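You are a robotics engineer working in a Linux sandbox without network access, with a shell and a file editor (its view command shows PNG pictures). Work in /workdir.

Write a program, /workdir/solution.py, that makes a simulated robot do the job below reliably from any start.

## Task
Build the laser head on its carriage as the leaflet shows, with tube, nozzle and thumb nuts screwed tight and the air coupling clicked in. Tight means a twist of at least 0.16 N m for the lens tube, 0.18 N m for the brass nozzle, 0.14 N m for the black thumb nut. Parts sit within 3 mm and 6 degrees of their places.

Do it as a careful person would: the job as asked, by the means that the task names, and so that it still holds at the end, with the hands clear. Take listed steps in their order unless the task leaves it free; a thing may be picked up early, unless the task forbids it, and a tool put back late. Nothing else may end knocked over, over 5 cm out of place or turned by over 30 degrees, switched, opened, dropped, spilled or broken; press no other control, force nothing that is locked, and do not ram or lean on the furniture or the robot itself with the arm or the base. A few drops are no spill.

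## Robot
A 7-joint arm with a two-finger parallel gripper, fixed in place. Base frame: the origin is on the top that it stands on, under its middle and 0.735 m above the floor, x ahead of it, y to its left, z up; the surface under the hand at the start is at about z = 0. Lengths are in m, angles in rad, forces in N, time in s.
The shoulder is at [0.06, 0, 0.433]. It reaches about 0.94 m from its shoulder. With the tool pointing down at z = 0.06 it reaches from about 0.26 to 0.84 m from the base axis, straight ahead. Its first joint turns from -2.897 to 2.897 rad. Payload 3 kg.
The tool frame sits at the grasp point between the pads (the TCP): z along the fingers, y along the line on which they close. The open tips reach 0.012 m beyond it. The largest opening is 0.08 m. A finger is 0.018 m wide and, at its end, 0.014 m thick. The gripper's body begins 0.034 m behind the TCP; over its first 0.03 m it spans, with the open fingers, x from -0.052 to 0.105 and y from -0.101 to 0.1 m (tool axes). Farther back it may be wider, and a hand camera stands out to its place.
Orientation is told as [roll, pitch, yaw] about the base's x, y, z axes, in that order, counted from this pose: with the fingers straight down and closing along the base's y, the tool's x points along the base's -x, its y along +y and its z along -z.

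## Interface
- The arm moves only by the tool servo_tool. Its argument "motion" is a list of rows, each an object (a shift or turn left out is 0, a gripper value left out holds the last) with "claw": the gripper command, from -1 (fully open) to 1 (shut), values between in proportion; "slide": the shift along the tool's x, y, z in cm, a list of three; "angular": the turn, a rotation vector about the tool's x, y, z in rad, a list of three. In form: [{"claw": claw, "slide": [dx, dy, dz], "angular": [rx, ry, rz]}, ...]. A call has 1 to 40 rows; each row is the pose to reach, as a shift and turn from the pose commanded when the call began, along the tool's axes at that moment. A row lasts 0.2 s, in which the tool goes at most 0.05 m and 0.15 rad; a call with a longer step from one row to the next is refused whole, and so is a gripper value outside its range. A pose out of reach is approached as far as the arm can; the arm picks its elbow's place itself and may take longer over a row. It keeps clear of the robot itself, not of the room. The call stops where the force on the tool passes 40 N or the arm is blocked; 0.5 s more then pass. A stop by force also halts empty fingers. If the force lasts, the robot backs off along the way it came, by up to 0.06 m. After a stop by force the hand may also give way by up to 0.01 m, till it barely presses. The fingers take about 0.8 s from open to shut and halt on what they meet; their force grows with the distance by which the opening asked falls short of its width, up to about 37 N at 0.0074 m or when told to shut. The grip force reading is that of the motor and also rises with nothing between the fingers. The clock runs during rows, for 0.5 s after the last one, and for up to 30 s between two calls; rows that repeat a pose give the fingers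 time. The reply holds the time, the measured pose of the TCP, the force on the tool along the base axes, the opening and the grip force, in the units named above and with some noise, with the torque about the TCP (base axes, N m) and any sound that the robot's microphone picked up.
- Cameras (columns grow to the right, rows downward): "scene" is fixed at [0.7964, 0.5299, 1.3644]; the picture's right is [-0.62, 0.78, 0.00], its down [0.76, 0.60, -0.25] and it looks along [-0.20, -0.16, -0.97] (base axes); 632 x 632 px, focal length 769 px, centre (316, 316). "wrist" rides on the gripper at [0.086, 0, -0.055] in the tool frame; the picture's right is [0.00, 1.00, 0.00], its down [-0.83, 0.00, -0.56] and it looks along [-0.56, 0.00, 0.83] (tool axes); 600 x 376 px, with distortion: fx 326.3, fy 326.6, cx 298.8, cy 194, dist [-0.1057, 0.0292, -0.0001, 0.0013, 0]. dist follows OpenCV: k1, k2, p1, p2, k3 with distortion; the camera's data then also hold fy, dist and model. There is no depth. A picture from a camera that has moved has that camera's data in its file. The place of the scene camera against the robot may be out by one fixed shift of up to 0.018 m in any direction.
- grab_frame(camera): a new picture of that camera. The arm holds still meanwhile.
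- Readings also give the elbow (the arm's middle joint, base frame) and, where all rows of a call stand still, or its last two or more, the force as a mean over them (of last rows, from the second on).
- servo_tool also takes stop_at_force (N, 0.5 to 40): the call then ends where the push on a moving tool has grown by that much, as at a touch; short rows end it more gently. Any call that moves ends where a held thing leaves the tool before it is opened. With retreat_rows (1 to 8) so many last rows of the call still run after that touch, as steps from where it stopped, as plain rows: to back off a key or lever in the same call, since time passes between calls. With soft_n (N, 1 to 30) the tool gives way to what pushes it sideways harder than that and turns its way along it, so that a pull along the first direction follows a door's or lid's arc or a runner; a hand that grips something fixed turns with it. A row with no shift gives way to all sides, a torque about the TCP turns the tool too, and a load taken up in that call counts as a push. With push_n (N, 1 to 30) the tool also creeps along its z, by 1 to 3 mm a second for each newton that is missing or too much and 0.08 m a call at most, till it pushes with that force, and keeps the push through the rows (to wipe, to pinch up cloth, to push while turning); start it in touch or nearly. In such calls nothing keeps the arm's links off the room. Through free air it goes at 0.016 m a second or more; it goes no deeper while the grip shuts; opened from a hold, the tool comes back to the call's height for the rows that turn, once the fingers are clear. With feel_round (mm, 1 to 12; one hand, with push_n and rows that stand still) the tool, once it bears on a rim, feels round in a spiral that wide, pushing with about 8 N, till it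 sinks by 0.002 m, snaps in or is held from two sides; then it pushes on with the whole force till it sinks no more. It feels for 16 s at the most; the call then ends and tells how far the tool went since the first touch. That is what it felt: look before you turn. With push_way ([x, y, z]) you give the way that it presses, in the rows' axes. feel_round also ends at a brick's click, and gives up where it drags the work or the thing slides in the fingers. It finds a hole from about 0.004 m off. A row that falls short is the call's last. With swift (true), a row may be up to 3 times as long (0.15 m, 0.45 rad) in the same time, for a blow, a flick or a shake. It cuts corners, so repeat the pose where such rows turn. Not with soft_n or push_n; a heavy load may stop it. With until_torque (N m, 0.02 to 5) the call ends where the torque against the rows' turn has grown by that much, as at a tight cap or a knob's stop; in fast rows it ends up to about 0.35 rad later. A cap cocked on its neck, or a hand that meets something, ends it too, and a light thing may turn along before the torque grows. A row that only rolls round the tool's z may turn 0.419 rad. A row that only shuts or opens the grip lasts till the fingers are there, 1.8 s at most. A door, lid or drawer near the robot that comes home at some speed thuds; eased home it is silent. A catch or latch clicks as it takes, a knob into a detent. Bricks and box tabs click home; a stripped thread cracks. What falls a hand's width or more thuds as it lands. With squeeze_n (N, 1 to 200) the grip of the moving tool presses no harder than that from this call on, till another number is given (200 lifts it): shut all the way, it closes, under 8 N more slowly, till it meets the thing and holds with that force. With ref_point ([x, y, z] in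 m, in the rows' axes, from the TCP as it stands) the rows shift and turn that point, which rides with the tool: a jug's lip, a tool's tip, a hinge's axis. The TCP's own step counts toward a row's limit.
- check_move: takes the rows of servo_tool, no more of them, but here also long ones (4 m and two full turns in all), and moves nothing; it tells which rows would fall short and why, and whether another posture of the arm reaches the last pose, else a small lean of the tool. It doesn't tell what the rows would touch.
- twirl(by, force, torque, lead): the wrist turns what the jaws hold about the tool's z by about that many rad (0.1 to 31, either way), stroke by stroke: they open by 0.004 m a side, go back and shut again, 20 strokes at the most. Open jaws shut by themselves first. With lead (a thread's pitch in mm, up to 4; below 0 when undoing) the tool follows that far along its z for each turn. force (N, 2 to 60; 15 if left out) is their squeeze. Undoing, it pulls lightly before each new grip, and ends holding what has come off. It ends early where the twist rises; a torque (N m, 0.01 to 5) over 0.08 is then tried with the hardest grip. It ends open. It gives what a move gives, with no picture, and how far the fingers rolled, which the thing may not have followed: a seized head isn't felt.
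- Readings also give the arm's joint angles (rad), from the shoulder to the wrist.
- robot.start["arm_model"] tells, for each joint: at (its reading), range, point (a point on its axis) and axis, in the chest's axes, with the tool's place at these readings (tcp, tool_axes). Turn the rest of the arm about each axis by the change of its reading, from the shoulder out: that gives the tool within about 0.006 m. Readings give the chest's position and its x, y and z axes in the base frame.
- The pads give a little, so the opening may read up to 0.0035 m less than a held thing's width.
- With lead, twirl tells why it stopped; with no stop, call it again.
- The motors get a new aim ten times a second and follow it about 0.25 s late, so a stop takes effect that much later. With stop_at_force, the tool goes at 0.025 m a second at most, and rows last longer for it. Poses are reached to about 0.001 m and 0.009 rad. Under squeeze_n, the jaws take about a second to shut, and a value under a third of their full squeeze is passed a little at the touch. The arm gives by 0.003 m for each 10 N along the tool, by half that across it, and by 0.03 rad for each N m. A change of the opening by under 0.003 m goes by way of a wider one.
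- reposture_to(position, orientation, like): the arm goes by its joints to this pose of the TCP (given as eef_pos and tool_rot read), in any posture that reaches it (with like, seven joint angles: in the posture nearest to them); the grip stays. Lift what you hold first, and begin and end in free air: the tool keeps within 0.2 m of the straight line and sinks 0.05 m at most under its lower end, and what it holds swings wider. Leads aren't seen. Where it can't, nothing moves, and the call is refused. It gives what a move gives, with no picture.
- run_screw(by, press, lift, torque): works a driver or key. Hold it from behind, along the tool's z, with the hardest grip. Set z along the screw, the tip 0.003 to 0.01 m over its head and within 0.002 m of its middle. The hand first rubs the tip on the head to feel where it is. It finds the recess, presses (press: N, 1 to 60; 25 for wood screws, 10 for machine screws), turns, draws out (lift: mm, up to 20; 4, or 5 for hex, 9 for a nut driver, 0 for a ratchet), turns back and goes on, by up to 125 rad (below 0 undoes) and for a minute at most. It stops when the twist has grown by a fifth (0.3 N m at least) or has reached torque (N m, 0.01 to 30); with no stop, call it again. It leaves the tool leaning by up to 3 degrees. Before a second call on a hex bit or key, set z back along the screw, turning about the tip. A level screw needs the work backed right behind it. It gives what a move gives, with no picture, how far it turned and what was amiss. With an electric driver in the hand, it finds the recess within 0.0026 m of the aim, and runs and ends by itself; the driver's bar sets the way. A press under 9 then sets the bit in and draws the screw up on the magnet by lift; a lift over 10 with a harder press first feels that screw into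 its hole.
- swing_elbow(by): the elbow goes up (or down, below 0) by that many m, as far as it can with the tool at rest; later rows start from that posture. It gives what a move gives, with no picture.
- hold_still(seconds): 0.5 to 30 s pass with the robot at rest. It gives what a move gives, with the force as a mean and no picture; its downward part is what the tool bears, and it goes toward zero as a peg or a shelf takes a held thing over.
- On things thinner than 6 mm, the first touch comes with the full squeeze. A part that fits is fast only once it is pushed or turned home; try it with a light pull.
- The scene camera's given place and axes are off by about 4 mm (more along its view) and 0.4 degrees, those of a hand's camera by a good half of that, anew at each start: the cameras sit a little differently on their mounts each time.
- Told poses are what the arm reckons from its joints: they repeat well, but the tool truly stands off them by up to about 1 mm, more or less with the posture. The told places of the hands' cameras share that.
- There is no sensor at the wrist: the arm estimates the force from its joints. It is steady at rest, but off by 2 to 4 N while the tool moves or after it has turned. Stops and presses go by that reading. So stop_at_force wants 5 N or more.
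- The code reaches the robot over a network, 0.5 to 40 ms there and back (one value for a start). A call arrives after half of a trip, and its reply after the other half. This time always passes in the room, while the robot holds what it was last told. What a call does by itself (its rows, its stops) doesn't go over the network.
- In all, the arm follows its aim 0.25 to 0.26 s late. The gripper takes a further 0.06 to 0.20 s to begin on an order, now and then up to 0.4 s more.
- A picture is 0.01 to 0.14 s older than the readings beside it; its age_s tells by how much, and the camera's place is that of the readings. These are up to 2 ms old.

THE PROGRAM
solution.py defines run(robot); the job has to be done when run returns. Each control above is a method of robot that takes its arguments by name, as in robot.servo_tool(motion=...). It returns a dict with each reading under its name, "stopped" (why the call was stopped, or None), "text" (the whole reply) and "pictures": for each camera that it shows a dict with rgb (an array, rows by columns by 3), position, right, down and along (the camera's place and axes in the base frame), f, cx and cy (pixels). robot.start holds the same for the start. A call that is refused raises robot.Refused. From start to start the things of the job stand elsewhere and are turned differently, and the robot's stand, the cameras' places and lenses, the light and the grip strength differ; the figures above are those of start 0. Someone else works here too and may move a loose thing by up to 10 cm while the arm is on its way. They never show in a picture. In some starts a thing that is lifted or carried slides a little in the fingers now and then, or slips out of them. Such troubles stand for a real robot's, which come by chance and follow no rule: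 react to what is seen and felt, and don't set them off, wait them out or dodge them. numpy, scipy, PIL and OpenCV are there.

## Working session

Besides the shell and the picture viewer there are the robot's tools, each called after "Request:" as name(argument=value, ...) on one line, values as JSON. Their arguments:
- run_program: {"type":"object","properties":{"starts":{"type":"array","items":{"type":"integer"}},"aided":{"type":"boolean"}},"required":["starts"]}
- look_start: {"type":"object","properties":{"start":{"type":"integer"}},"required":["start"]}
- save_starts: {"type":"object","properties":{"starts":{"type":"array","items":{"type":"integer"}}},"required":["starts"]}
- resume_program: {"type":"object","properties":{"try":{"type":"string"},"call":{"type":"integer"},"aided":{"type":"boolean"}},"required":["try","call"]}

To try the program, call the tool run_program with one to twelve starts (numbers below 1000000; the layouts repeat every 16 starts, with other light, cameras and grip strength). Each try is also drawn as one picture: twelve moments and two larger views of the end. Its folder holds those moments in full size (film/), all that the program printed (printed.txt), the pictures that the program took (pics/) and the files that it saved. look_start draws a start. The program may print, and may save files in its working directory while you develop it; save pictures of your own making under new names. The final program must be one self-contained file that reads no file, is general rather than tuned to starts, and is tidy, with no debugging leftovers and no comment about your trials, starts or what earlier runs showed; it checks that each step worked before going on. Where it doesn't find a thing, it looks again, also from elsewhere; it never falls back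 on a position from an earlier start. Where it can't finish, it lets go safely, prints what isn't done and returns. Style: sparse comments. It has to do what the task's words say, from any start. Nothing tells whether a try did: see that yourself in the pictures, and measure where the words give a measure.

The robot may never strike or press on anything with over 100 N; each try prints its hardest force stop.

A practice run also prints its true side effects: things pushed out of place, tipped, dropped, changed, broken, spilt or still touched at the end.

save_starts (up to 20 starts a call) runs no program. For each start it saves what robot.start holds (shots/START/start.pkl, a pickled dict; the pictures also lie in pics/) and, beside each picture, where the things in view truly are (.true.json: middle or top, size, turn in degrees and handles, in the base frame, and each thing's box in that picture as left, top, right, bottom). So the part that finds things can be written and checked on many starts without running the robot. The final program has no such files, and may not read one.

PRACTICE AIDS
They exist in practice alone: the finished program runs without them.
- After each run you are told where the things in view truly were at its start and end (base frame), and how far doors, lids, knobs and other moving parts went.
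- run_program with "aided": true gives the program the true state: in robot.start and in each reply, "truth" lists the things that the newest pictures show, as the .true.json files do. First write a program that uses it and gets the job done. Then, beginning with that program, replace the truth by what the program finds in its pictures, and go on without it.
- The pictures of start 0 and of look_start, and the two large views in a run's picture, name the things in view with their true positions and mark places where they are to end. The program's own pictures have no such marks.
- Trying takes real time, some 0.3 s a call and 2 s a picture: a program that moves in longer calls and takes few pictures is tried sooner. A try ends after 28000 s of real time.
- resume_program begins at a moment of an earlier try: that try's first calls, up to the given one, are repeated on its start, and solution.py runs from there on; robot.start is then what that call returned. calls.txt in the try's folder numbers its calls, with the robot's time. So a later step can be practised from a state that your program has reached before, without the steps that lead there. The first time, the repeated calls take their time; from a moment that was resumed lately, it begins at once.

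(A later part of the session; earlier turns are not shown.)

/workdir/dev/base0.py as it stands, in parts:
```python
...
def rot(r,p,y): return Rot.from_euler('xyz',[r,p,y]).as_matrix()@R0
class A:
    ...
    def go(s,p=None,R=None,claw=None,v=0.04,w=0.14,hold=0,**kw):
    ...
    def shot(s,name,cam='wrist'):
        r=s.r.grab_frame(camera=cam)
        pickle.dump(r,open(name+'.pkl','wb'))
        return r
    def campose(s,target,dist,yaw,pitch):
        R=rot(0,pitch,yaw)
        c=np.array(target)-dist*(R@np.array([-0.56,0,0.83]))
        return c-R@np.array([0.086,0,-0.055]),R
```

Request:
run_program(starts=[4], aided=true)

```text
start 4: the program ran to its end; ended at 25 s after 27 calls; force stops 0; side effects: none; picture: runs/003_start4/film.png
truly, at the start (base frame, m): blue mirror slide middle [0.342, 0.242, 0.018], turned 141.0 degrees; red dot pointer middle [0.299, 0.221, 0.017], turned -26.0 degrees; mounted lens middle [0.783, 0.095, 0.008], turned 45.0 degrees; red seal ring middle [0.691, 0.248, 0.004], turned 167.0 degrees; steel spacer middle [0.573, 0.322, 0.005], turned -20.0 degrees; white guide wheel middle [0.274, 0.17, 0.006], turned -123.0 degrees; steel spacer middle [0.182, 0.262, 0.005], turned -82.0 degrees; white guide wheel middle [0.341, 0.369, 0.006], turned 159.0 degrees; air coupling middle [0.333, 0.191, 0.015], turned -60.0 degrees; lens tube middle [0.586, 0.119, 0.018], turned 24.0 degrees; brass nozzle middle [0.825, 0.347, 0.021], turned -57.0 degrees; black thumb nut middle [0.436, 0.393, 0.007], turned -140.0 degrees; black thumb nut middle [0.255, 0.262, 0.007], turned -18.0 degrees; leaflet middle [0.44, -0.085, 0.133], turned -179.0 degrees
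truly, at the end (base frame, m): blue mirror slide middle [0.342, 0.242, 0.018], turned 141.0 degrees; red dot pointer middle [0.299, 0.221, 0.017], turned -26.0 degrees; mounted lens middle [0.783, 0.095, 0.008], turned 45.0 degrees; red seal ring middle [0.691, 0.248, 0.004], turned 167.0 degrees; steel spacer middle [0.573, 0.322, 0.005], turned -20.0 degrees; white guide wheel middle [0.274, 0.17, 0.006], turned -123.0 degrees; steel spacer middle [0.182, 0.262, 0.005], turned -82.0 degrees; white guide wheel middle [0.341, 0.369, 0.006], turned 159.0 degrees; air coupling middle [0.333, 0.191, 0.015], turned -60.0 degrees; lens tube middle [0.586, 0.119, 0.018], turned 24.0 degrees; brass nozzle middle [0.825, 0.347, 0.021], turned -57.0 degrees; black thumb nut middle [0.436, 0.393, 0.007], turned -140.0 degrees; black thumb nut middle [0.255, 0.262, 0.007], turned -18.0 degrees; leaflet middle [0.44, -0.085, 0.133], turned -179.0 degrees; drilled block middle [0.26, 0.09, 0.008], turned 180.0 degrees
'size': [0.03, 0.03, 0.011], 'yaw': 159.0, 'tilt': 0, 'foot_top_z': [0.0, 0.011]}, {'name': 'air coupling', 'centre': [0.333, 0.191, 0.015], 'size': [0.015, 0.015, 0.029], 'yaw': -60.0, 'tilt': 0, 'foot_top_z': [0.0, 0.029]}, {'name': 'lens tube', 'centre': [0.586, 0.119, 0.018], 'size': [0.03, 0.03, 0.036], 'yaw': 24.0, 'tilt': 0, 'foot_top_z': [0.0, 0.036]}, {'name': 'brass nozzle', 'centre': [0.825, 0.347, 0.021], 'size': [0.035, 0.035, 0.041], 'yaw': -57.0, 'tilt': 0, 'foot_top_z': [0.0, 0.041]}, {'name': 'black thumb nut', 'centre': [0.436, 0.393, 0.007], 'size': [0.024, 0.024, 0.013], 'yaw': -140.0, 'tilt': 0, 'foot_top_z': [0.0, 0.013]}, {'name': 'black thumb nut', 'centre': [0.255, 0.262, 0.007], 'size': [0.024, 0.024, 0.013], 'yaw': -18.0, 'tilt': 0, 'foot_top_z':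 [0.0, 0.013]}, {'name': 'leaflet', 'centre': [0.44, -0.085, 0.133], 'size': [0.42, 0.193, 0.265], 'yaw': -179.0, 'tilt': 0, 'foot_top_z': [0.0, 0.265]}]
['Refused', 'start']
time: 3.0
eef_pos: [0.4392, 0.2004, 0.3301]
tool_rot: [0.004, -0.002, -1.577]
force: [1.0, -0.8, 0.6]
ft_torque: [0.2, 0.13, -0.17]
opening: 0.08
grasp_force: 0.0
joint angles: [0.133, -0.216, 0.361, 2.587, 0.106, 0.757, 1.986]
elbow: [0.0628, 0.0301, 0.7579]
joints allow a turn about the tool's z of: [0.175, -5.76]
chest position: [0.0, -0.0001, 0.433]
chest axes: [[1.0, 0.0, 0.0], [0.0, 1.0, 0.0], [0.0, 0.0, 1.0]] dict_keys(['stopped', 'text', 'time', 'eef_pos', 'tool_rot', 'force', 'ft_torque', 'opening', 'grasp_force', 'joint angles', 'elbow', "joints allow a turn about the tool's z of", 'chest position', 'chest axes', 'truth', 'pictures']) dict_keys([])
taken dict_keys(['stopped', 'text', 'taken', 'truth', 'pictures'])
[ 0.59       -0.08852421  0.26781899] [0.5899, -0.0876, 0.2677] 6.8
[ 0.49       -0.08852421  0.26781899] [0.4901, -0.0877, 0.2675] 8.7
[ 0.39       -0.08852421  0.26781899] [0.3903, -0.0885, 0.2677] 9.9
[ 0.29       -0.08852421  0.26781899] [0.3141, -0.0887, 0.2676] 13.9
[ 0.29       -0.03352421  0.19281899] [0.3157, -0.0826, 0.2597] 14.6
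[ 0.39       -0.03352421  0.19281899] [0.4152, -0.0826, 0.2596] 16.5
[ 0.49       -0.03352421  0.19281899] [0.5149, -0.0826, 0.2587] 17.7
[ 0.59       -0.03352421  0.19281899] [0.6147, -0.0832, 0.2575] 18.8
[0.59       0.00647579 0.13281899] [0.615, -0.0427, 0.1976] 20.6
[0.49       0.00647579 0.13281899] [0.515, -0.0435, 0.1989] 21.7
[0.39       0.00647579 0.13281899] [0.4147, -0.0431, 0.1995] 22.9
[0.29       0.00647579 0.13281899] [0.3146, -0.0423, 0.2] 24.8
```

```bash
cd /workdir; ls runs/003_start4 runs/003_start4/pics; cat runs/003_start4/calls.txt | cut -c1-250 | head -30; python3 - <<'E'
import pickle, cv2, numpy as np, glob
from PIL import Image
r=pickle.load(open('runs/003_start4/all.pkl','rb'))
print(r['text'], r['taken'])
im=r['pictures']['wrist']['rgb']
Image.fromarray(cv2.resize(im,None,fx=2.5,fy=2.5,interpolation=cv2.INTER_CUBIC)).save('v/a.png')
E
```

```text
runs/003_start4:
all.pkl
calls.txt
film
film.png
l0_0.29.pkl
l0_0.39.pkl
l0_0.49.pkl
l0_0.59.pkl
l1_0.29.pkl
l1_0.39.pkl
l1_0.49.pkl
l1_0.59.pkl
l2_0.29.pkl
l2_0.39.pkl
l2_0.49.pkl
l2_0.59.pkl
pics
printed.txt
solution.py

runs/003_start4/pics:
000_scene.json
000_scene.png
000_wrist.json
000_wrist.png
003_wrist.json
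003_wrist.png
006_wrist.json
006_wrist.png
008_wrist.json
008_wrist.png
010_wrist.json
010_wrist.png
013_wrist.json
013_wrist.png
015_wrist.json
015_wrist.png
017_wrist.json
017_wrist.png
019_wrist.json
019_wrist.png
021_wrist.json
021_wrist.png
024_wrist.json
024_wrist.png
026_wrist.json
026_wrist.png
028_wrist.json
028_wrist.png
030_wrist.json
030_wrist.png
1 3.0 s servo_tool
2 4.3 s servo_tool
3 4.3 s grab_frame
4 6.8 s servo_tool
5 6.8 s grab_frame
6 8.7 s servo_tool
7 8.7 s grab_frame
8 9.9 s servo_tool
9 9.9 s grab_frame
10 13.9 s servo_tool
11 13.9 s grab_frame
12 14.6 s servo_tool
13 14.7 s grab_frame
14 16.5 s servo_tool
15 16.6 s grab_frame
16 17.7 s servo_tool
17 17.7 s grab_frame
18 18.8 s servo_tool
19 18.9 s grab_frame
20 20.6 s servo_tool
21 20.6 s grab_frame
22 21.7 s servo_tool
23 21.7 s grab_frame
24 22.9 s servo_tool
25 22.9 s grab_frame
26 24.8 s servo_tool
27 24.8 s grab_frame
taken 
```

View /workdir/v/a.png

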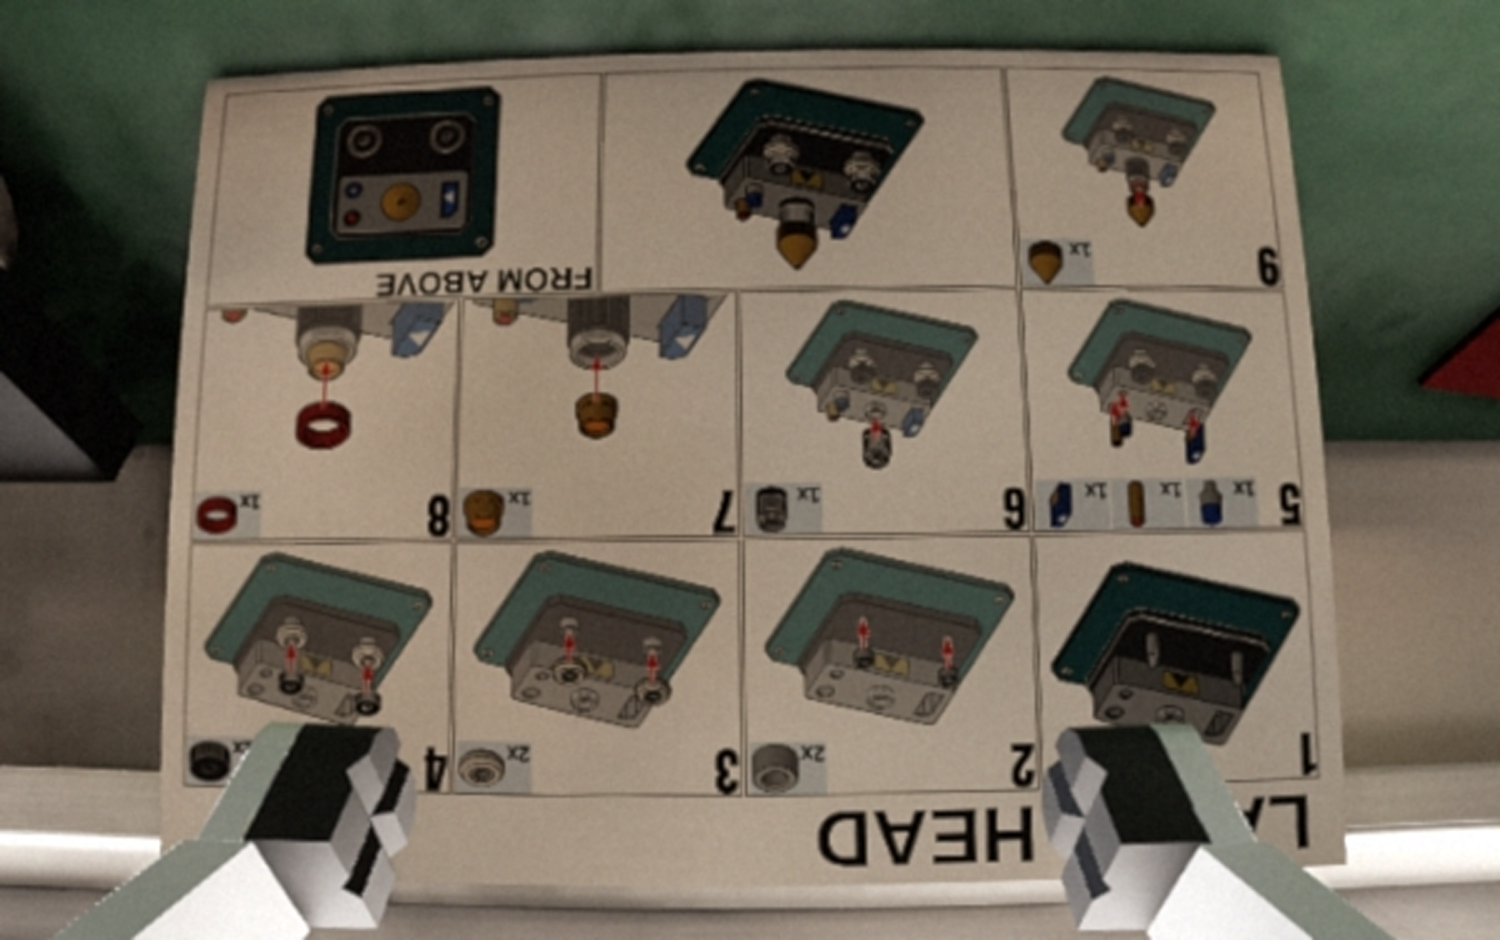

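```bash
cd /workdir; python3 - <<'E'
import pickle, cv2, numpy as np, glob
from PIL import Image
for j in (1,2):
    ims=[]
    for x in (0.59,0.49,0.39,0.29):
        im=pickle.load(open(f'runs/003_start4/l{j}_{x}.pkl','rb'))['pictures']['wrist']['rgb'][::-1,::-1]
        im=(255*(im/255.)**0.7).astype(np.uint8)
        ims.append(cv2.resize(im[60:,100:500],None,fx=2,fy=2,interpolation=cv2.INTER_CUBIC))
    Image.fromarray(np.vstack([np.hstack(ims[:2]),np.hstack(ims[2:])])).save(f'v/a{j}.png')
E
```

```text
(no output)
```

View /workdir/v/a2.png

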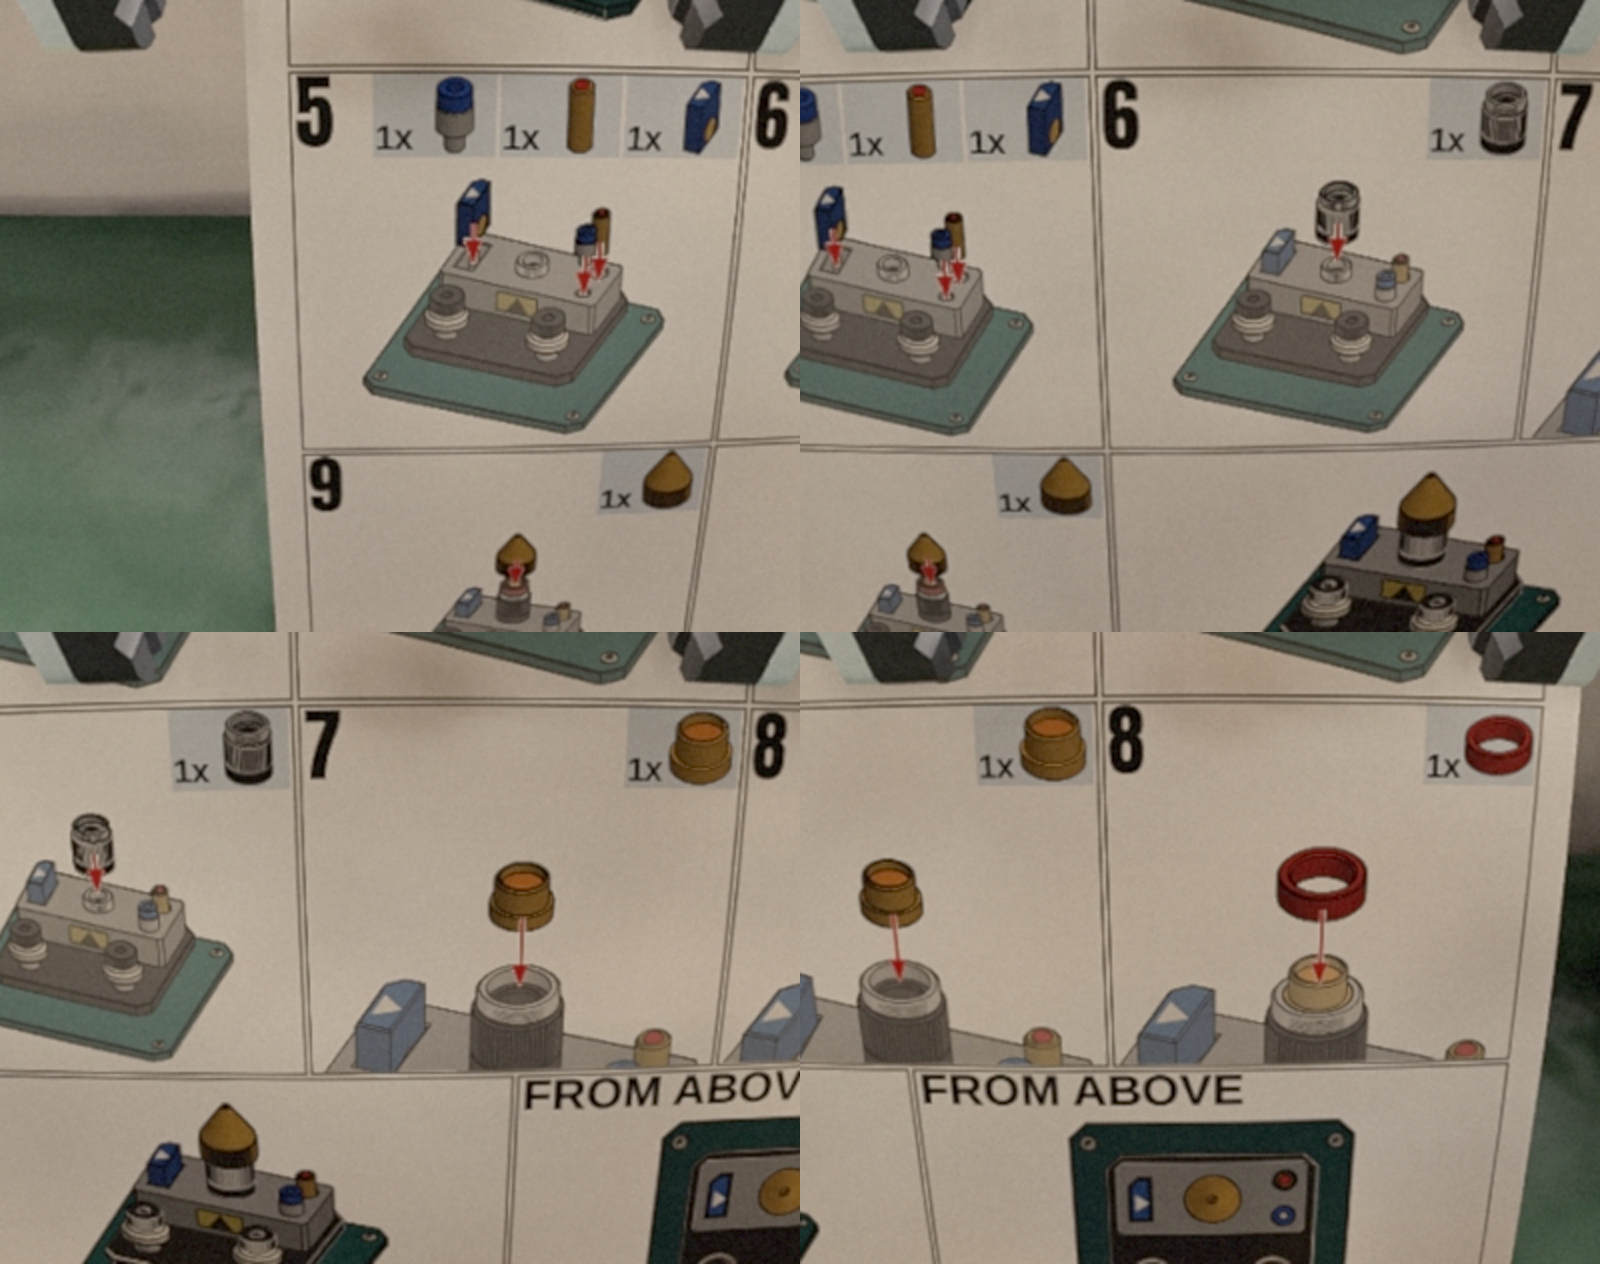

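View /workdir/runs/003_start4/film.png

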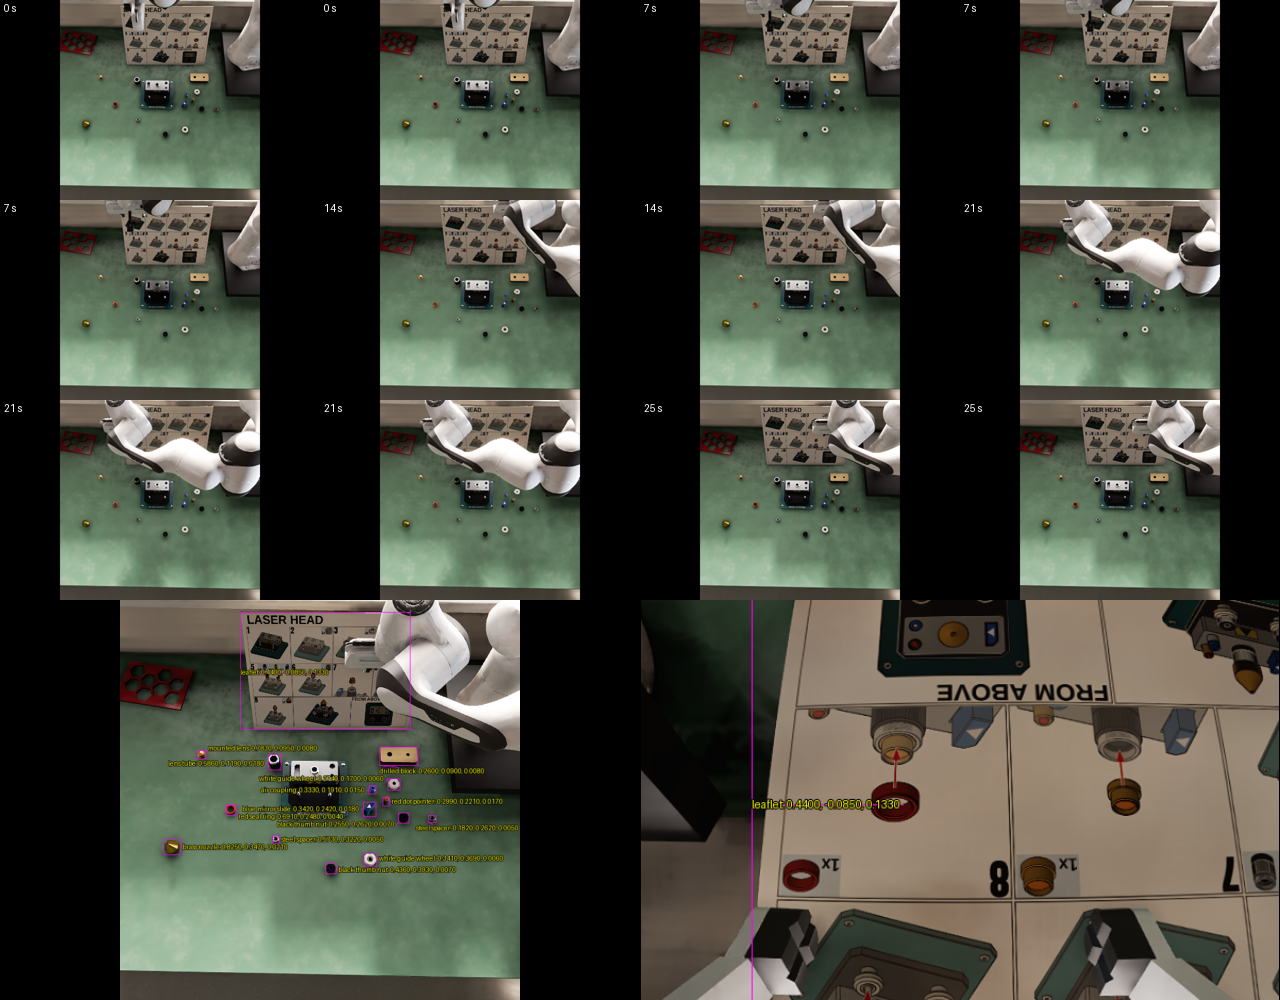

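```bash
cd /workdir; ls runs/003_start4/film; python3 -c "
from PIL import Image
import glob
for f in sorted(glob.glob('runs/003_start4/film/*'))[-3:]: print(f,Image.open(f).size)
import pickle
r=pickle.load(open('runs/003_start4/all.pkl','rb'))
print(r['truth'][:2]); print({k:v for k,v in r['pictures']['wrist'].items() if k!='rgb'})
"; head -c 600 runs/003_start4/printed.txt
```

```text
00_0s.png
01_0s.png
02_7s.png
03_7s.png
04_7s.png
05_14s.png
06_14s.png
07_21s.png
08_21s.png
09_21s.png
10_25s.png
11_25s.png
runs/003_start4/film/09_21s.png (640, 400)
runs/003_start4/film/10_25s.png (640, 400)
runs/003_start4/film/11_25s.png (640, 400)
[{'name': 'blue mirror slide', 'centre': [0.342, 0.242, 0.018], 'size': [0.012, 0.03, 0.036], 'yaw': 141.0, 'tilt': 0, 'foot_top_z': [0.0, 0.036]}, {'name': 'red dot pointer', 'centre': [0.299, 0.221, 0.017], 'size': [0.012, 0.012, 0.034], 'yaw': -26.0, 'tilt': 0, 'foot_top_z': [0.0, 0.034]}]
{'position': array([0.4389, 0.1621, 0.3164]), 'right': array([ 1.    , -0.0033,  0.0019]), 'down': array([-0.0034, -0.5865,  0.8099]), 'along': array([-0.0016, -0.8099, -0.5865]), 'f': 326.3, 'cx': 298.8, 'cy': 194.0, 'fy': 326.6, 'dist': array([-1.057e-01,  2.920e-02, -1.000e-04,  1.300e-03,  0.000e+00]), 'model': 'radial', 'age_s': 0.024}
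[{'name': 'blue mirror slide', 'centre': [0.342, 0.242, 0.018], 'size': [0.012, 0.03, 0.036], 'yaw': 141.0, 'tilt': 0, 'foot_top_z': [0.0, 0.036]}, {'name': 'red dot pointer', 'centre': [0.299, 0.221, 0.017], 'size': [0.012, 0.012, 0.034], 'yaw': -26.0, 'tilt': 0, 'foot_top_z': [0.0, 0.034]}, {'name': 'mounted lens', 'centre': [0.783, 0.095, 0.008], 'size': [0.02, 0.02, 0.015], 'yaw': 45.0, 'tilt': 0, 'foot_top_z': [0.0, 0.015]}, {'name': 'red seal ring', 'centre': [0.691, 0.248, 0.004], 'size': [0.025, 0.025, 0.008], 'yaw': 167.0, 'tilt': 0, 'foot_top_z': [0.0, 0.009]}, {'name': 'steel spacer
```

```bash
cd /workdir; cat > dev/cam.py <<'E'
import numpy as np, cv2, pickle
from PIL import Image
def K(p): return np.array([[p['f'],0,p['cx']],[0,p.get('fy',p['f']),p['cy']],[0,0,1.]])
def RC(p):
    M=np.array([p['right'],p['down'],p['along']],float); u,s,v=np.linalg.svd(M); return u@v
def proj(p,X):
    X=np.asarray(X,float); c=(X.reshape(-1,3)-p['position'])@RC(p).T
    return cv2.projectPoints(c,np.zeros(3),np.zeros(3),K(p),np.array(p.get('dist',np.zeros(5)),float))[0].reshape(X.shape[:-1]+(2,))
def ray(p,uv):
    n=cv2.undistortPoints(np.array(uv,float).reshape(-1,1,2),K(p),np.array(p.get('dist',np.zeros(5)),float)).reshape(-1,2)
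    return np.c_[n,np.ones(len(n))]@RC(p)
def hit(p,uv,z):
    d=ray(p,uv); return p['position']+d*((z-p['position'][2])/d[:,2])[:,None]
def ortho(p,c,half,res,z,yaw=0):
    g=np.arange(-half,half+res/2,res); u,v=np.meshgrid(g,-g)
    X=np.stack([c[0]+u*np.cos(yaw)-v*np.sin(yaw),c[1]+u*np.sin(yaw)+v*np.cos(yaw),0*u+z],-1)
    m=proj(p,X).astype(np.float32)
    return cv2.remap(p['rgb'],m[...,0],m[...,1],cv2.INTER_CUBIC)
def load(f,cam='wrist'): return pickle.load(open(f,'rb'))['pictures'][cam]
def grid(ims,n,f,gamma=1):
    h=max(i.shape[0] for i in ims); w=max(i.shape[1] for i in ims)
    o=np.zeros((h*((len(ims)+n-1)//n),w*n,3),np.uint8)
    for k,i in enumerate(ims): o[k//n*h:k//n*h+i.shape[0],k%n*w:k%n*w+i.shape[1]]=i if i.ndim==3 else i[...,None]
    Image.fromarray((255*(o/255.)**gamma).astype(np.uint8)).save(f)
def up(im,k): return cv2.resize(np.ascontiguousarray(im),None,fx=k,fy=k,interpolation=cv2.INTER_CUBIC)
E
python3 - <<'E'
import sys; sys.path.insert(0,'/workdir/dev')
from cam import *
p=load('/workdir/shots/4/start.pkl','scene')
print(hit(p,[[257,333],[354,334],[353,259],[262,258],[307,300]],0.008))
E
cat dev/base0.py > solution.py; cat >> solution.py <<'E'
def run(robot):
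    a=A(robot)
    T=robot.start['truth']
    c=np.array([0.47,0.19,0.03])
    a.go([0.47,0.19,0.2])
    a.go(claw=1,hold=5); a.shot('shut'); print(a.last['text'])
    for cl in (0.5,0.,-0.5,-1):
        a.go(claw=cl,hold=4); print(cl,a.last['opening'],a.last['grasp_force']); a.shot(f'claw{cl}')
    for k,y in enumerate(np.radians([-90,-45,0,45,90,135,180,225])):
        p,R=a.campose(c,0.19,y,0); a.go(p,R,hold=1); a.shot(f'c{k}'); print(a.last['eef_pos'],a.last['tool_rot'],a.last['joint angles'],a.last['force'])
    for k,y in enumerate(np.radians([180,90,0,-90])):
        p,R=a.campose(c+[0,0,0.02],0.19,y,0.59); a.go(p,R,hold=1); a.shot(f't{k}'); print(p,a.last['eef_pos'],a.last['tool_rot'],a.last['joint angles'],a.last['force'])
    a.go([0.47,0.19,0.14],rot(0,0,0.5))
    seen=set()
    for t in T:
        if t['name'] in seen or t['name']=='leaflet': continue
        seen.add(t['name'])
        q=np.array(t['centre']); y=np.arctan2(q[1],q[0])
        if q[0]<0.4: y+=1.2
        p,R=a.campose(q,0.13,y,0); p[2]=max(p[2],0.06)
        a.go(p+[0,0,0.08],R); a.go(p,R,hold=1,v=0.02); a.shot('p_'+t['name'].split()[-1]); print(t['name'],p,a.last['eef_pos'])
        a.go(p+[0,0,0.08],R)
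E
```

```text
[[0.55832593 0.24319699 0.008     ]
 [0.40475943 0.24159549 0.008     ]
 [0.40660794 0.11130815 0.008     ]
 [0.55684763 0.11269315 0.008     ]
 [0.48062418 0.18547995 0.008     ]]
```

Request:
run_program(starts=[4], aided=true)

```text
start 4: the program ran to its end; ended at 92 s after 76 calls; force stops 0; side effects: none; picture: runs/004_start4/film.png
truly, at the start (base frame, m): blue mirror slide middle [0.342, 0.242, 0.018], turned 141.0 degrees; red dot pointer middle [0.299, 0.221, 0.017], turned -26.0 degrees; mounted lens middle [0.783, 0.095, 0.008], turned 45.0 degrees; red seal ring middle [0.691, 0.248, 0.004], turned 167.0 degrees; steel spacer middle [0.573, 0.322, 0.005], turned -20.0 degrees; white guide wheel middle [0.274, 0.17, 0.006], turned -123.0 degrees; steel spacer middle [0.182, 0.262, 0.005], turned -82.0 degrees; white guide wheel middle [0.341, 0.369, 0.006], turned 159.0 degrees; air coupling middle [0.333, 0.191, 0.015], turned -60.0 degrees; lens tube middle [0.586, 0.119, 0.018], turned 24.0 degrees; brass nozzle middle [0.825, 0.347, 0.021], turned -57.0 degrees; black thumb nut middle [0.436, 0.393, 0.007], turned -140.0 degrees; black thumb nut middle [0.255, 0.262, 0.007], turned -18.0 degrees; leaflet middle [0.44, -0.085, 0.133], turned -179.0 degrees
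truly, at the end (base frame, m): mounted lens middle [0.783, 0.095, 0.008], turned 45.0 degrees; red seal ring middle [0.691, 0.248, 0.004], turned 167.0 degrees; steel spacer middle [0.573, 0.322, 0.005], turned -20.0 degrees; white guide wheel middle [0.341, 0.369, 0.006], turned 159.0 degrees; lens tube middle [0.586, 0.119, 0.018], turned 24.0 degrees; brass nozzle middle [0.825, 0.347, 0.021], turned -57.0 degrees; black thumb nut middle [0.436, 0.393, 0.007], turned -140.0 degrees; black thumb nut middle [0.255, 0.262, 0.007], turned -18.0 degrees
0.0501, 0.729]
joints allow a turn about the tool's z of: [1.745, -4.887]
chest position: [0.0, -0.0001, 0.433]
chest axes: [[1.0, 0.0, 0.0], [0.0, 1.0, 0.0], [0.0, 0.0, 1.0]]
0.5 0.0201 0.0
0.0 0.04 0.1
-0.5 0.0601 0.1
-1 0.08 0.1
[0.4704, 0.2106, 0.133] [-0.002, 0.0, -1.574] [0.675, 0.408, -0.157, 2.487, 0.246, 0.26, 1.868] [0.8, 0.3, 0.7]
[0.4557, 0.2046, 0.1328] [0.0, -0.003, -0.784] [0.51, 0.377, -0.024, 2.545, 0.028, 0.218, 1.243] [1.9, 0.4, 0.9]
[0.4489, 0.1902, 0.1328] [0.002, 0.0, 0.002] [0.3, 0.363, 0.113, 2.581, -0.194, 0.204, 0.593] [0.1, 1.2, 0.3]
[0.4553, 0.1762, 0.1324] [-0.002, 0.001, 0.786] [0.098, 0.377, 0.239, 2.569, -0.417, 0.223, -0.058] [0.6, 0.6, 0.5]
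[0.4698, 0.1694, 0.1323] [-0.004, -0.003, 1.574] [-0.106, 0.421, 0.384, 2.52, -0.602, 0.269, -0.742] [-0.1, 0.4, -0.8]
[0.4848, 0.1755, 0.133] [0.002, 0.002, 2.36] [-0.264, 0.487, 0.532, 2.449, -0.754, 0.36, -1.421] [-1.0, -1.0, -1.4]
[0.4899, 0.1905, 0.1322] [-0.002, 0.002, -3.138] [-0.379, 0.562, 0.663, 2.396, -0.895, 0.433, -2.093] [0.8, -0.6, -1.2]
[0.4843, 0.2046, 0.1322] [0.002, 0.003, -2.358] [-0.482, 0.639, 0.791, 2.377, -1.037, 0.513, -2.752] [0.3, -1.6, -1.7]
[0.42981291 0.19       0.14668737] [0.43, 0.19, 0.147] [-0.001, 0.592, 3.14] [-0.335, 0.394, 0.73, 2.609, -2.271, 0.55, -0.641] [-0.4, -1.5, -1.2]
[0.47       0.23018709 0.14668737] [0.4697, 0.2305, 0.1465] [0.003, 0.59, 1.574] [-0.098, 0.679, 0.764, 2.145, -1.005, 1.21, -0.204] [-0.8, -1.8, -0.8]
[0.51018709 0.19       0.14668737] [0.5106, 0.1897, 0.1465] [-0.005, 0.588, -0.007] [-0.332, 0.764, 0.695, 1.967, -0.295, 1.155, 0.557] [0.2, 0.6, 0.7]
[0.47       0.14981291 0.14668737] [0.4697, 0.1499, 0.1467] [-0.002, 0.59, -1.573] [-0.815, 0.62, 0.979, 2.599, 0.585, 0.155, 1.051] [2.0, 0.9, 1.5]
blue mirror slide [0.33879808 0.25480577 0.0709    ] [0.3392, 0.2552, 0.0706]
red dot pointer [0.29553373 0.23373676 0.0699    ] [0.2948, 0.2332, 0.0692]
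mounted lens [0.7961039  0.09658987 0.0609    ] [0.7962, 0.0965, 0.0607]
red seal ring [0.70342406 0.252459   0.06      ] [0.7032, 0.2524, 0.0595]
steel spacer [0.58450748 0.32846668 0.06      ] [0.5843, 0.3287, 0.0596]
white guide wheel [0.27157819 0.18297593 0.06      ] [0.2712, 0.1832, 0.0598]
air coupling [0.33102787 0.20405185 0.0679    ] [0.3308, 0.2043, 0.0675]
lens tube [0.59893597 0.12162693 0.0709    ] [0.599, 0.1221, 0.0711]
brass nozzle [0.83716753 0.35211774 0.0739    ] [0.7971, 0.3148, 0.1338]
black thumb nut [0.44580477 0.40183779 0.06      ] [0.4072, 0.3762, 0.1197]
```

```bash
cd /workdir; python3 - <<'E'
import sys; sys.path.insert(0,'/workdir/dev')
from cam import *
d='runs/004_start4/'
grid([up(load(d+f'{n}.pkl')['rgb'][20:330,120:480],2) for n in ('c0','c3','t0','t2')],2,'v/a.png',0.75)
grid([up(load(d+f'{n}.pkl')['rgb'][200:376,50:550],2) for n in ('shut','claw0.5','claw-1')],1,'v/b.png',0.75)
grid([up(load(d+f'p_{n}.pkl')['rgb'][130:260,235:365],3) for n in 'slide pointer lens ring spacer wheel coupling tube'.split()],4,'v/c.png',0.75)
E
```

```text
(no output)
```

View /workdir/v/a.png

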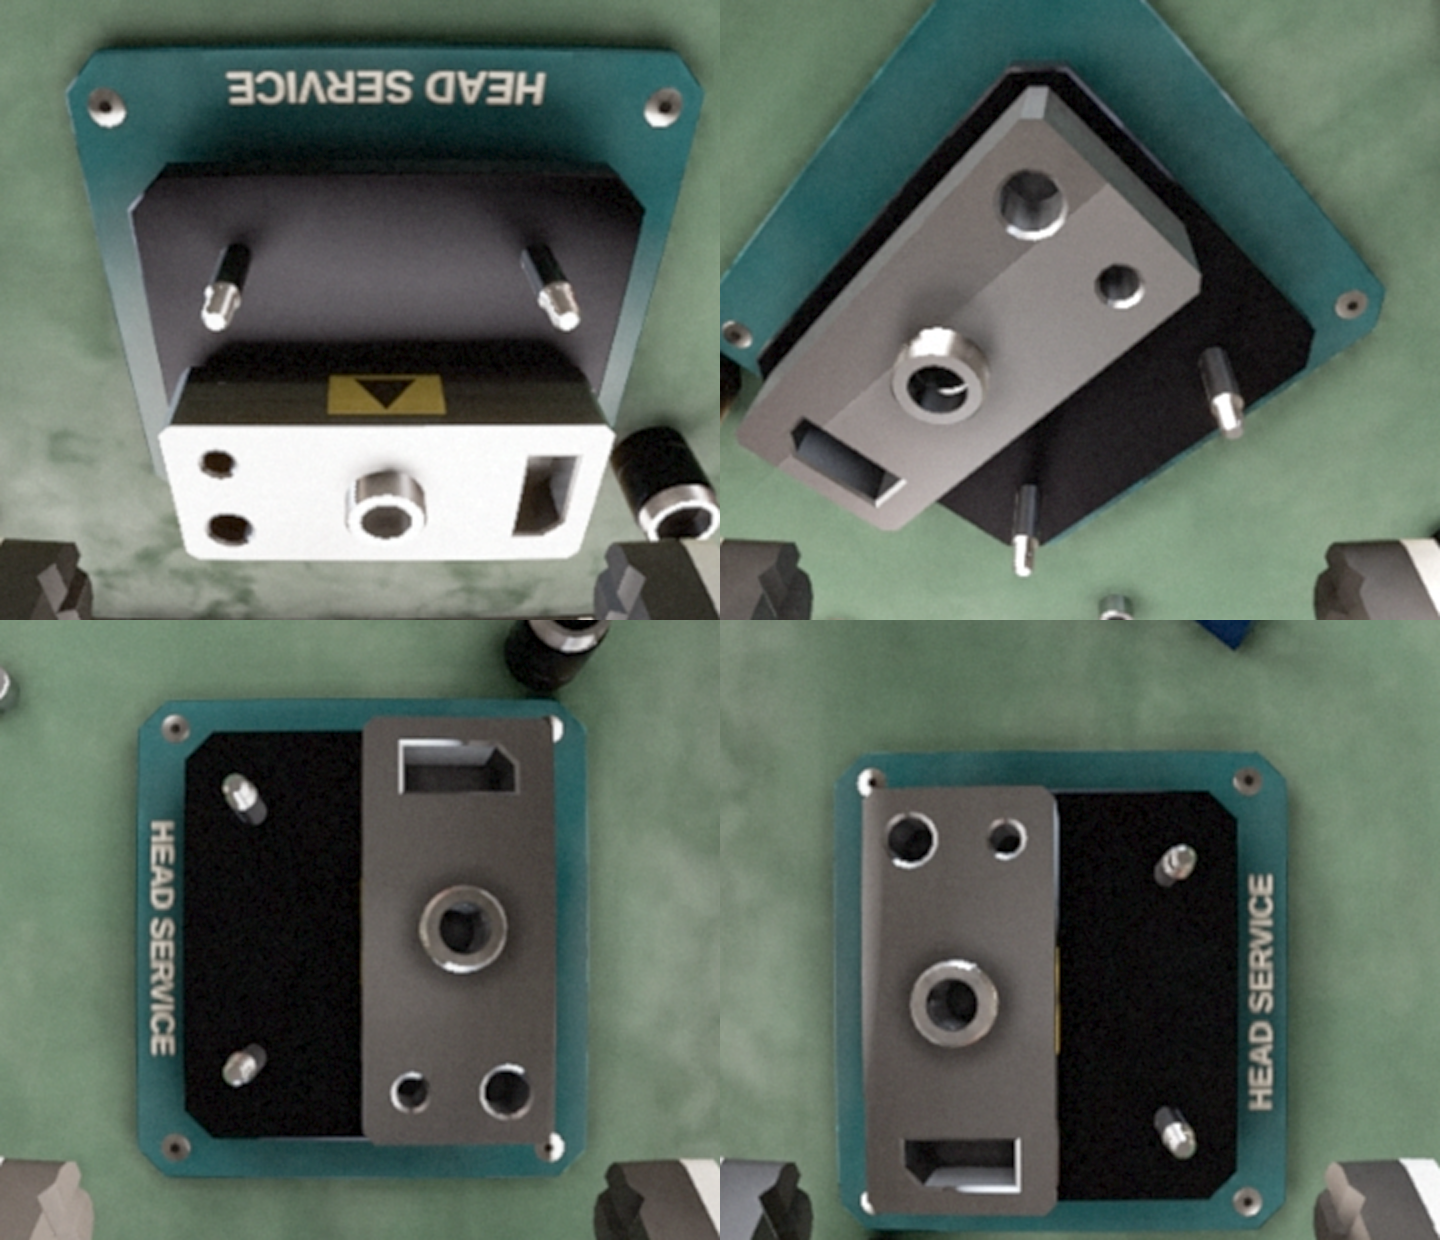

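View /workdir/v/b.png

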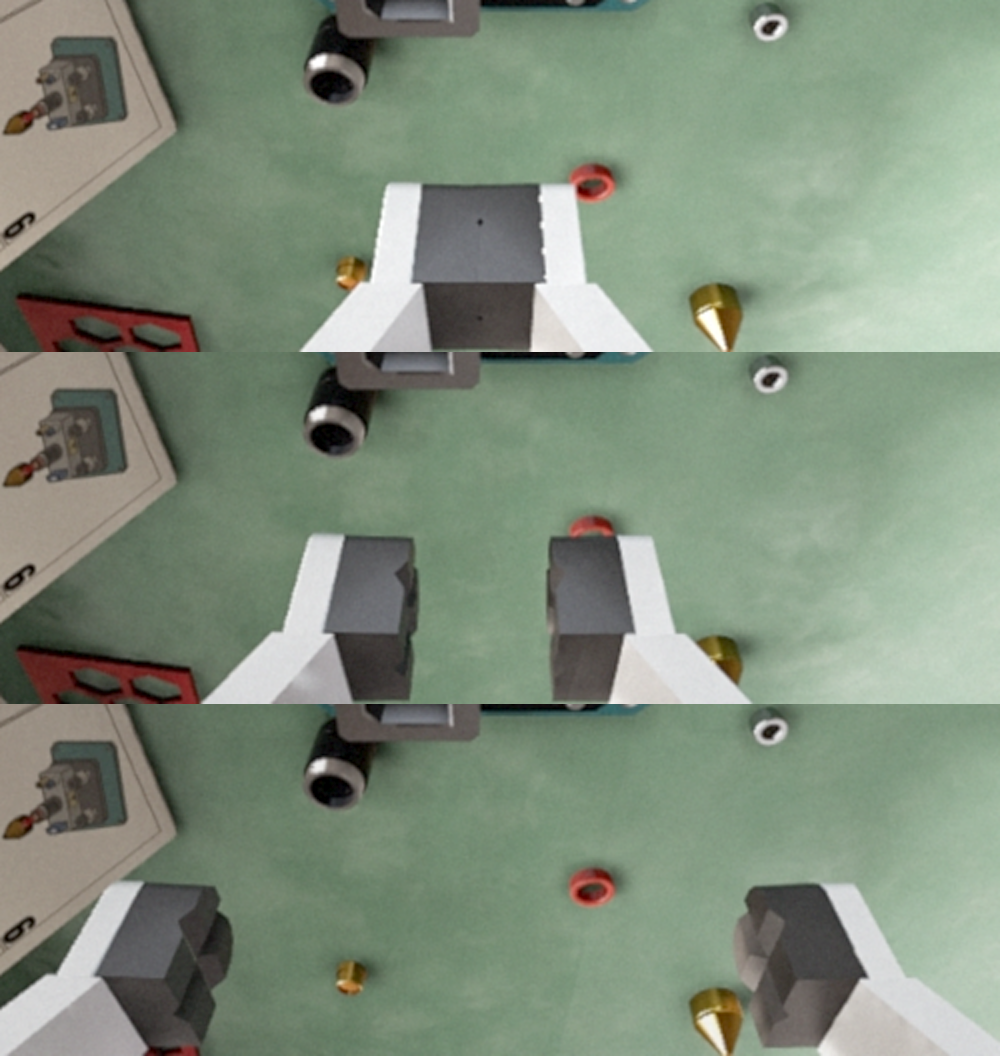

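View /workdir/v/c.png

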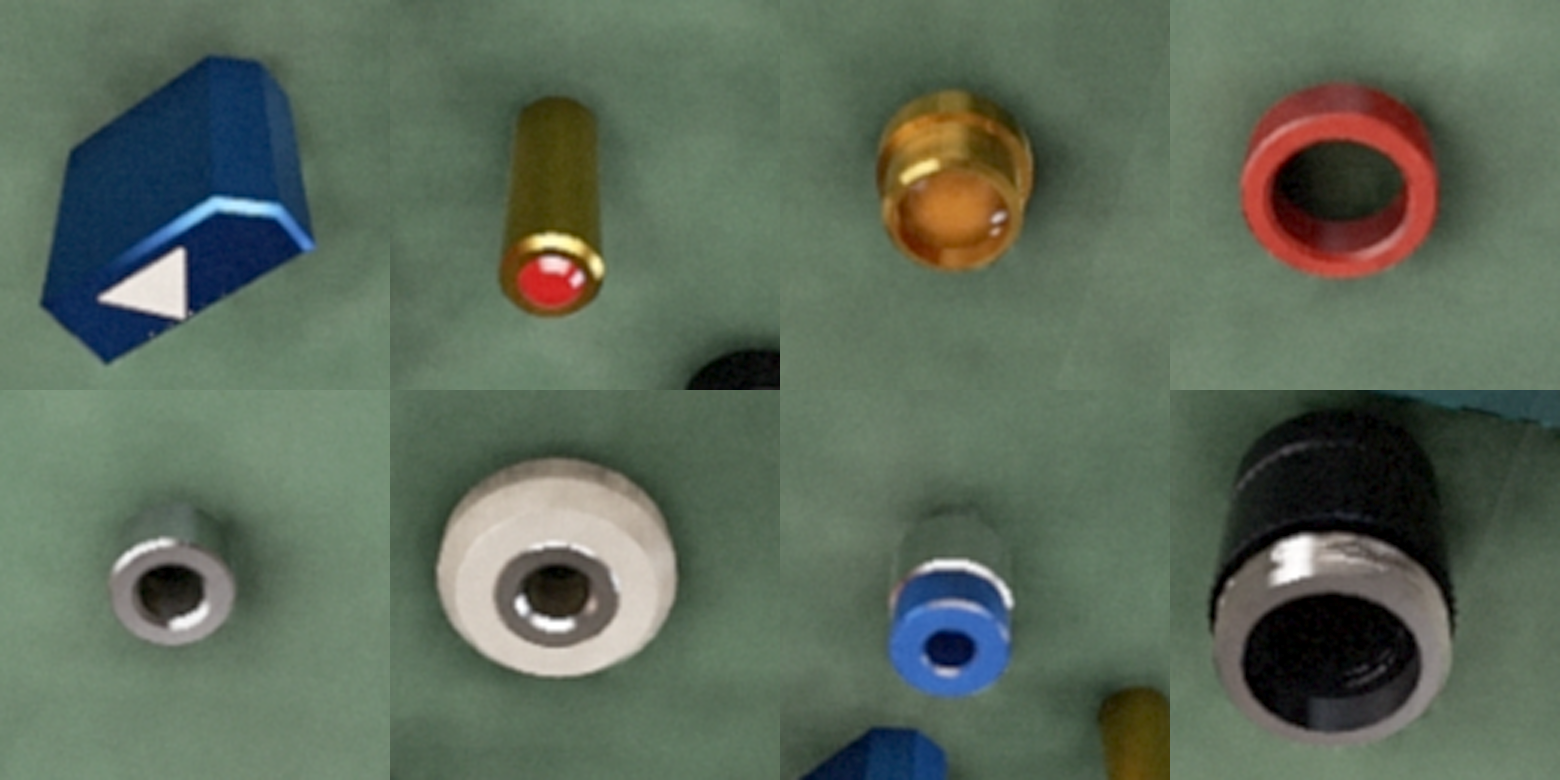

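```bash
cd /workdir; cat > dev/ba0.py <<'E'
import sys; sys.path.insert(0,'/workdir/dev')
from cam import *
from scipy.optimize import least_squares
from scipy.spatial.transform import Rotation as Rot
d='runs/004_start4/'
# hand-picked points in the 2x crops (x0=120,y0=20)
obs={
'c0':dict(sFR=(107,107),sFL=(663,107),hC=(218,464),hP=(230,528),boss=(386,517),tR=(216,318),tL=(566,319)),
'c3':dict(sFR=(1352-720,305),sBL=None,hC=(1120-720,286),hP=(1032-720,204),boss=(937-720,385),tR=(1232-720,428),tL=(1023-720,567)),
't0':dict(sFL=(175,728-620),sFR=(175,1148-620),hC=(409,1092-620),hP=(505,1091-620),boss=(463,929-620),tL=(236,787-620),tR=(237,1074-620)),
't2':dict(sFR=(1248-720,780-620),sFL=(1247-720,1201-620),sBR=(870-720,781-620),hC=(1007-720,838-620),hP=(912-720,838-620),boss=(954-720,1003-620),tR=(1183-720,858-620),tL=(1181-720,1145-620)),
}
P={n:load(d+n+'.pkl') for n in obs}
for name in ('sFR','sFL','hC','hP','boss','tR','tL'):
    A=np.zeros((3,3));b=np.zeros(3);L=[]
    for n,o in obs.items():
        if o.get(name):
            uv=(np.array(o[name])+0.5)/2-0.5+[120,20]; r=ray(P[n],[uv])[0]; r/=np.linalg.norm(r)
            M=np.eye(3)-np.outer(r,r); A+=M; b+=M@P[n]['position']; L.append((M,P[n]['position']))
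    X=np.linalg.solve(A,b); print(name,X.round(4),[round(np.linalg.norm(M@(X-c))*1000,1) for M,c in L])
E
python3 dev/ba0.py
```

```text
sFR [0.4035 0.2529 0.009 ] [np.float64(2.4), np.float64(2.6), np.float64(3.3), np.float64(2.6)]
sFL [0.5544 0.2532 0.0082] [np.float64(1.8), np.float64(3.4), np.float64(3.0)]
hC [0.4342 0.1723 0.0615] [np.float64(2.7), np.float64(2.8), np.float64(3.7), np.float64(2.3)]
hP [0.434  0.1457 0.061 ] [np.float64(2.6), np.float64(2.8), np.float64(3.6), np.float64(2.1)]
boss [0.479  0.1584 0.0681] [np.float64(2.4), np.float64(3.1), np.float64(3.7), np.float64(1.8)]
tR [0.4403 0.2198 0.0649] [np.float64(2.6), np.float64(2.9), np.float64(2.9), np.float64(2.1)]
tL [0.5179 0.2193 0.0649] [np.float64(2.2), np.float64(2.6), np.float64(3.7), np.float64(2.1)]
```

```bash
cd /workdir; cat >> dev/ba0.py <<'E'
def corr(p,h):
    q=dict(p); R=RC(p); q['position']=p['position']+R.T@h[:3]
    M=Rot.from_rotvec(h[3:6]).as_matrix()@R; q['right'],q['down'],q['along']=M; return q
names=['sFR','sFL','hC','hP','boss','tR','tL']
X0=np.array([[0.4035,0.2529,0.009],[0.5544,0.2532,0.0082],[0.4342,0.1723,0.0615],[0.434,0.1457,0.061],[0.479,0.1584,0.0681],[0.4403,0.2198,0.0649],[0.5179,0.2193,0.0649]])
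def f(x):
    X=x[6:].reshape(-1,3); r=[x[:3]/0.003*0.5,x[3:6]/0.005*0.5]
    for n,o in obs.items():
        q=corr(P[n],x[:6])
        for k,nm in enumerate(names):
            if o.get(nm): r.append(proj(q,X[k])-((np.array(o[nm])+0.5)/2-0.5+[120,20]))
    return np.concatenate(r)
s=least_squares(f,np.r_[np.zeros(6),X0.ravel()],x_scale=0.001)
print(s.x[:6].round(4),s.x[6:].reshape(-1,3).round(4),np.std(s.fun))
h=s.x[:6]
P={n:corr(load(d+n+'.pkl'),h) for n in [f'c{k}' for k in range(8)]+[f't{k}' for k in range(4)]}
def med(z,c,half,res):
    im=np.median([ortho(P[n],c,half,res,z,np.pi) for n in P],0).astype(np.uint8)
    for k in range(0,im.shape[0],int(round(0.01/res))): im[k,::6]=255,255,0; im[::6,k]=255,255,0
    return im
c=[0.479,0.1855]
grid([med(0.008,c,0.09,0.00025),med(0.06,c,0.09,0.00025),med(0.035,c,0.09,0.00025),med(0.068,c,0.09,0.00025)],2,'v/a.png',0.7)
E
python3 dev/ba0.py | tail -9
```

```text
tR [0.4403 0.2198 0.0649] [np.float64(2.6), np.float64(2.9), np.float64(2.9), np.float64(2.1)]
tL [0.5179 0.2193 0.0649] [np.float64(2.2), np.float64(2.6), np.float64(3.7), np.float64(2.1)]
[ 0.0024  0.      0.0026  0.0004 -0.0023  0.0024] [[0.4043 0.2522 0.009 ]
 [0.5539 0.2526 0.009 ]
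 [0.4349 0.1728 0.061 ]
 [0.4349 0.1466 0.0604]
 [0.4794 0.1594 0.0674]
 [0.4408 0.2197 0.0643]
 [0.5175 0.2198 0.0646]] 0.3702458332454724
```

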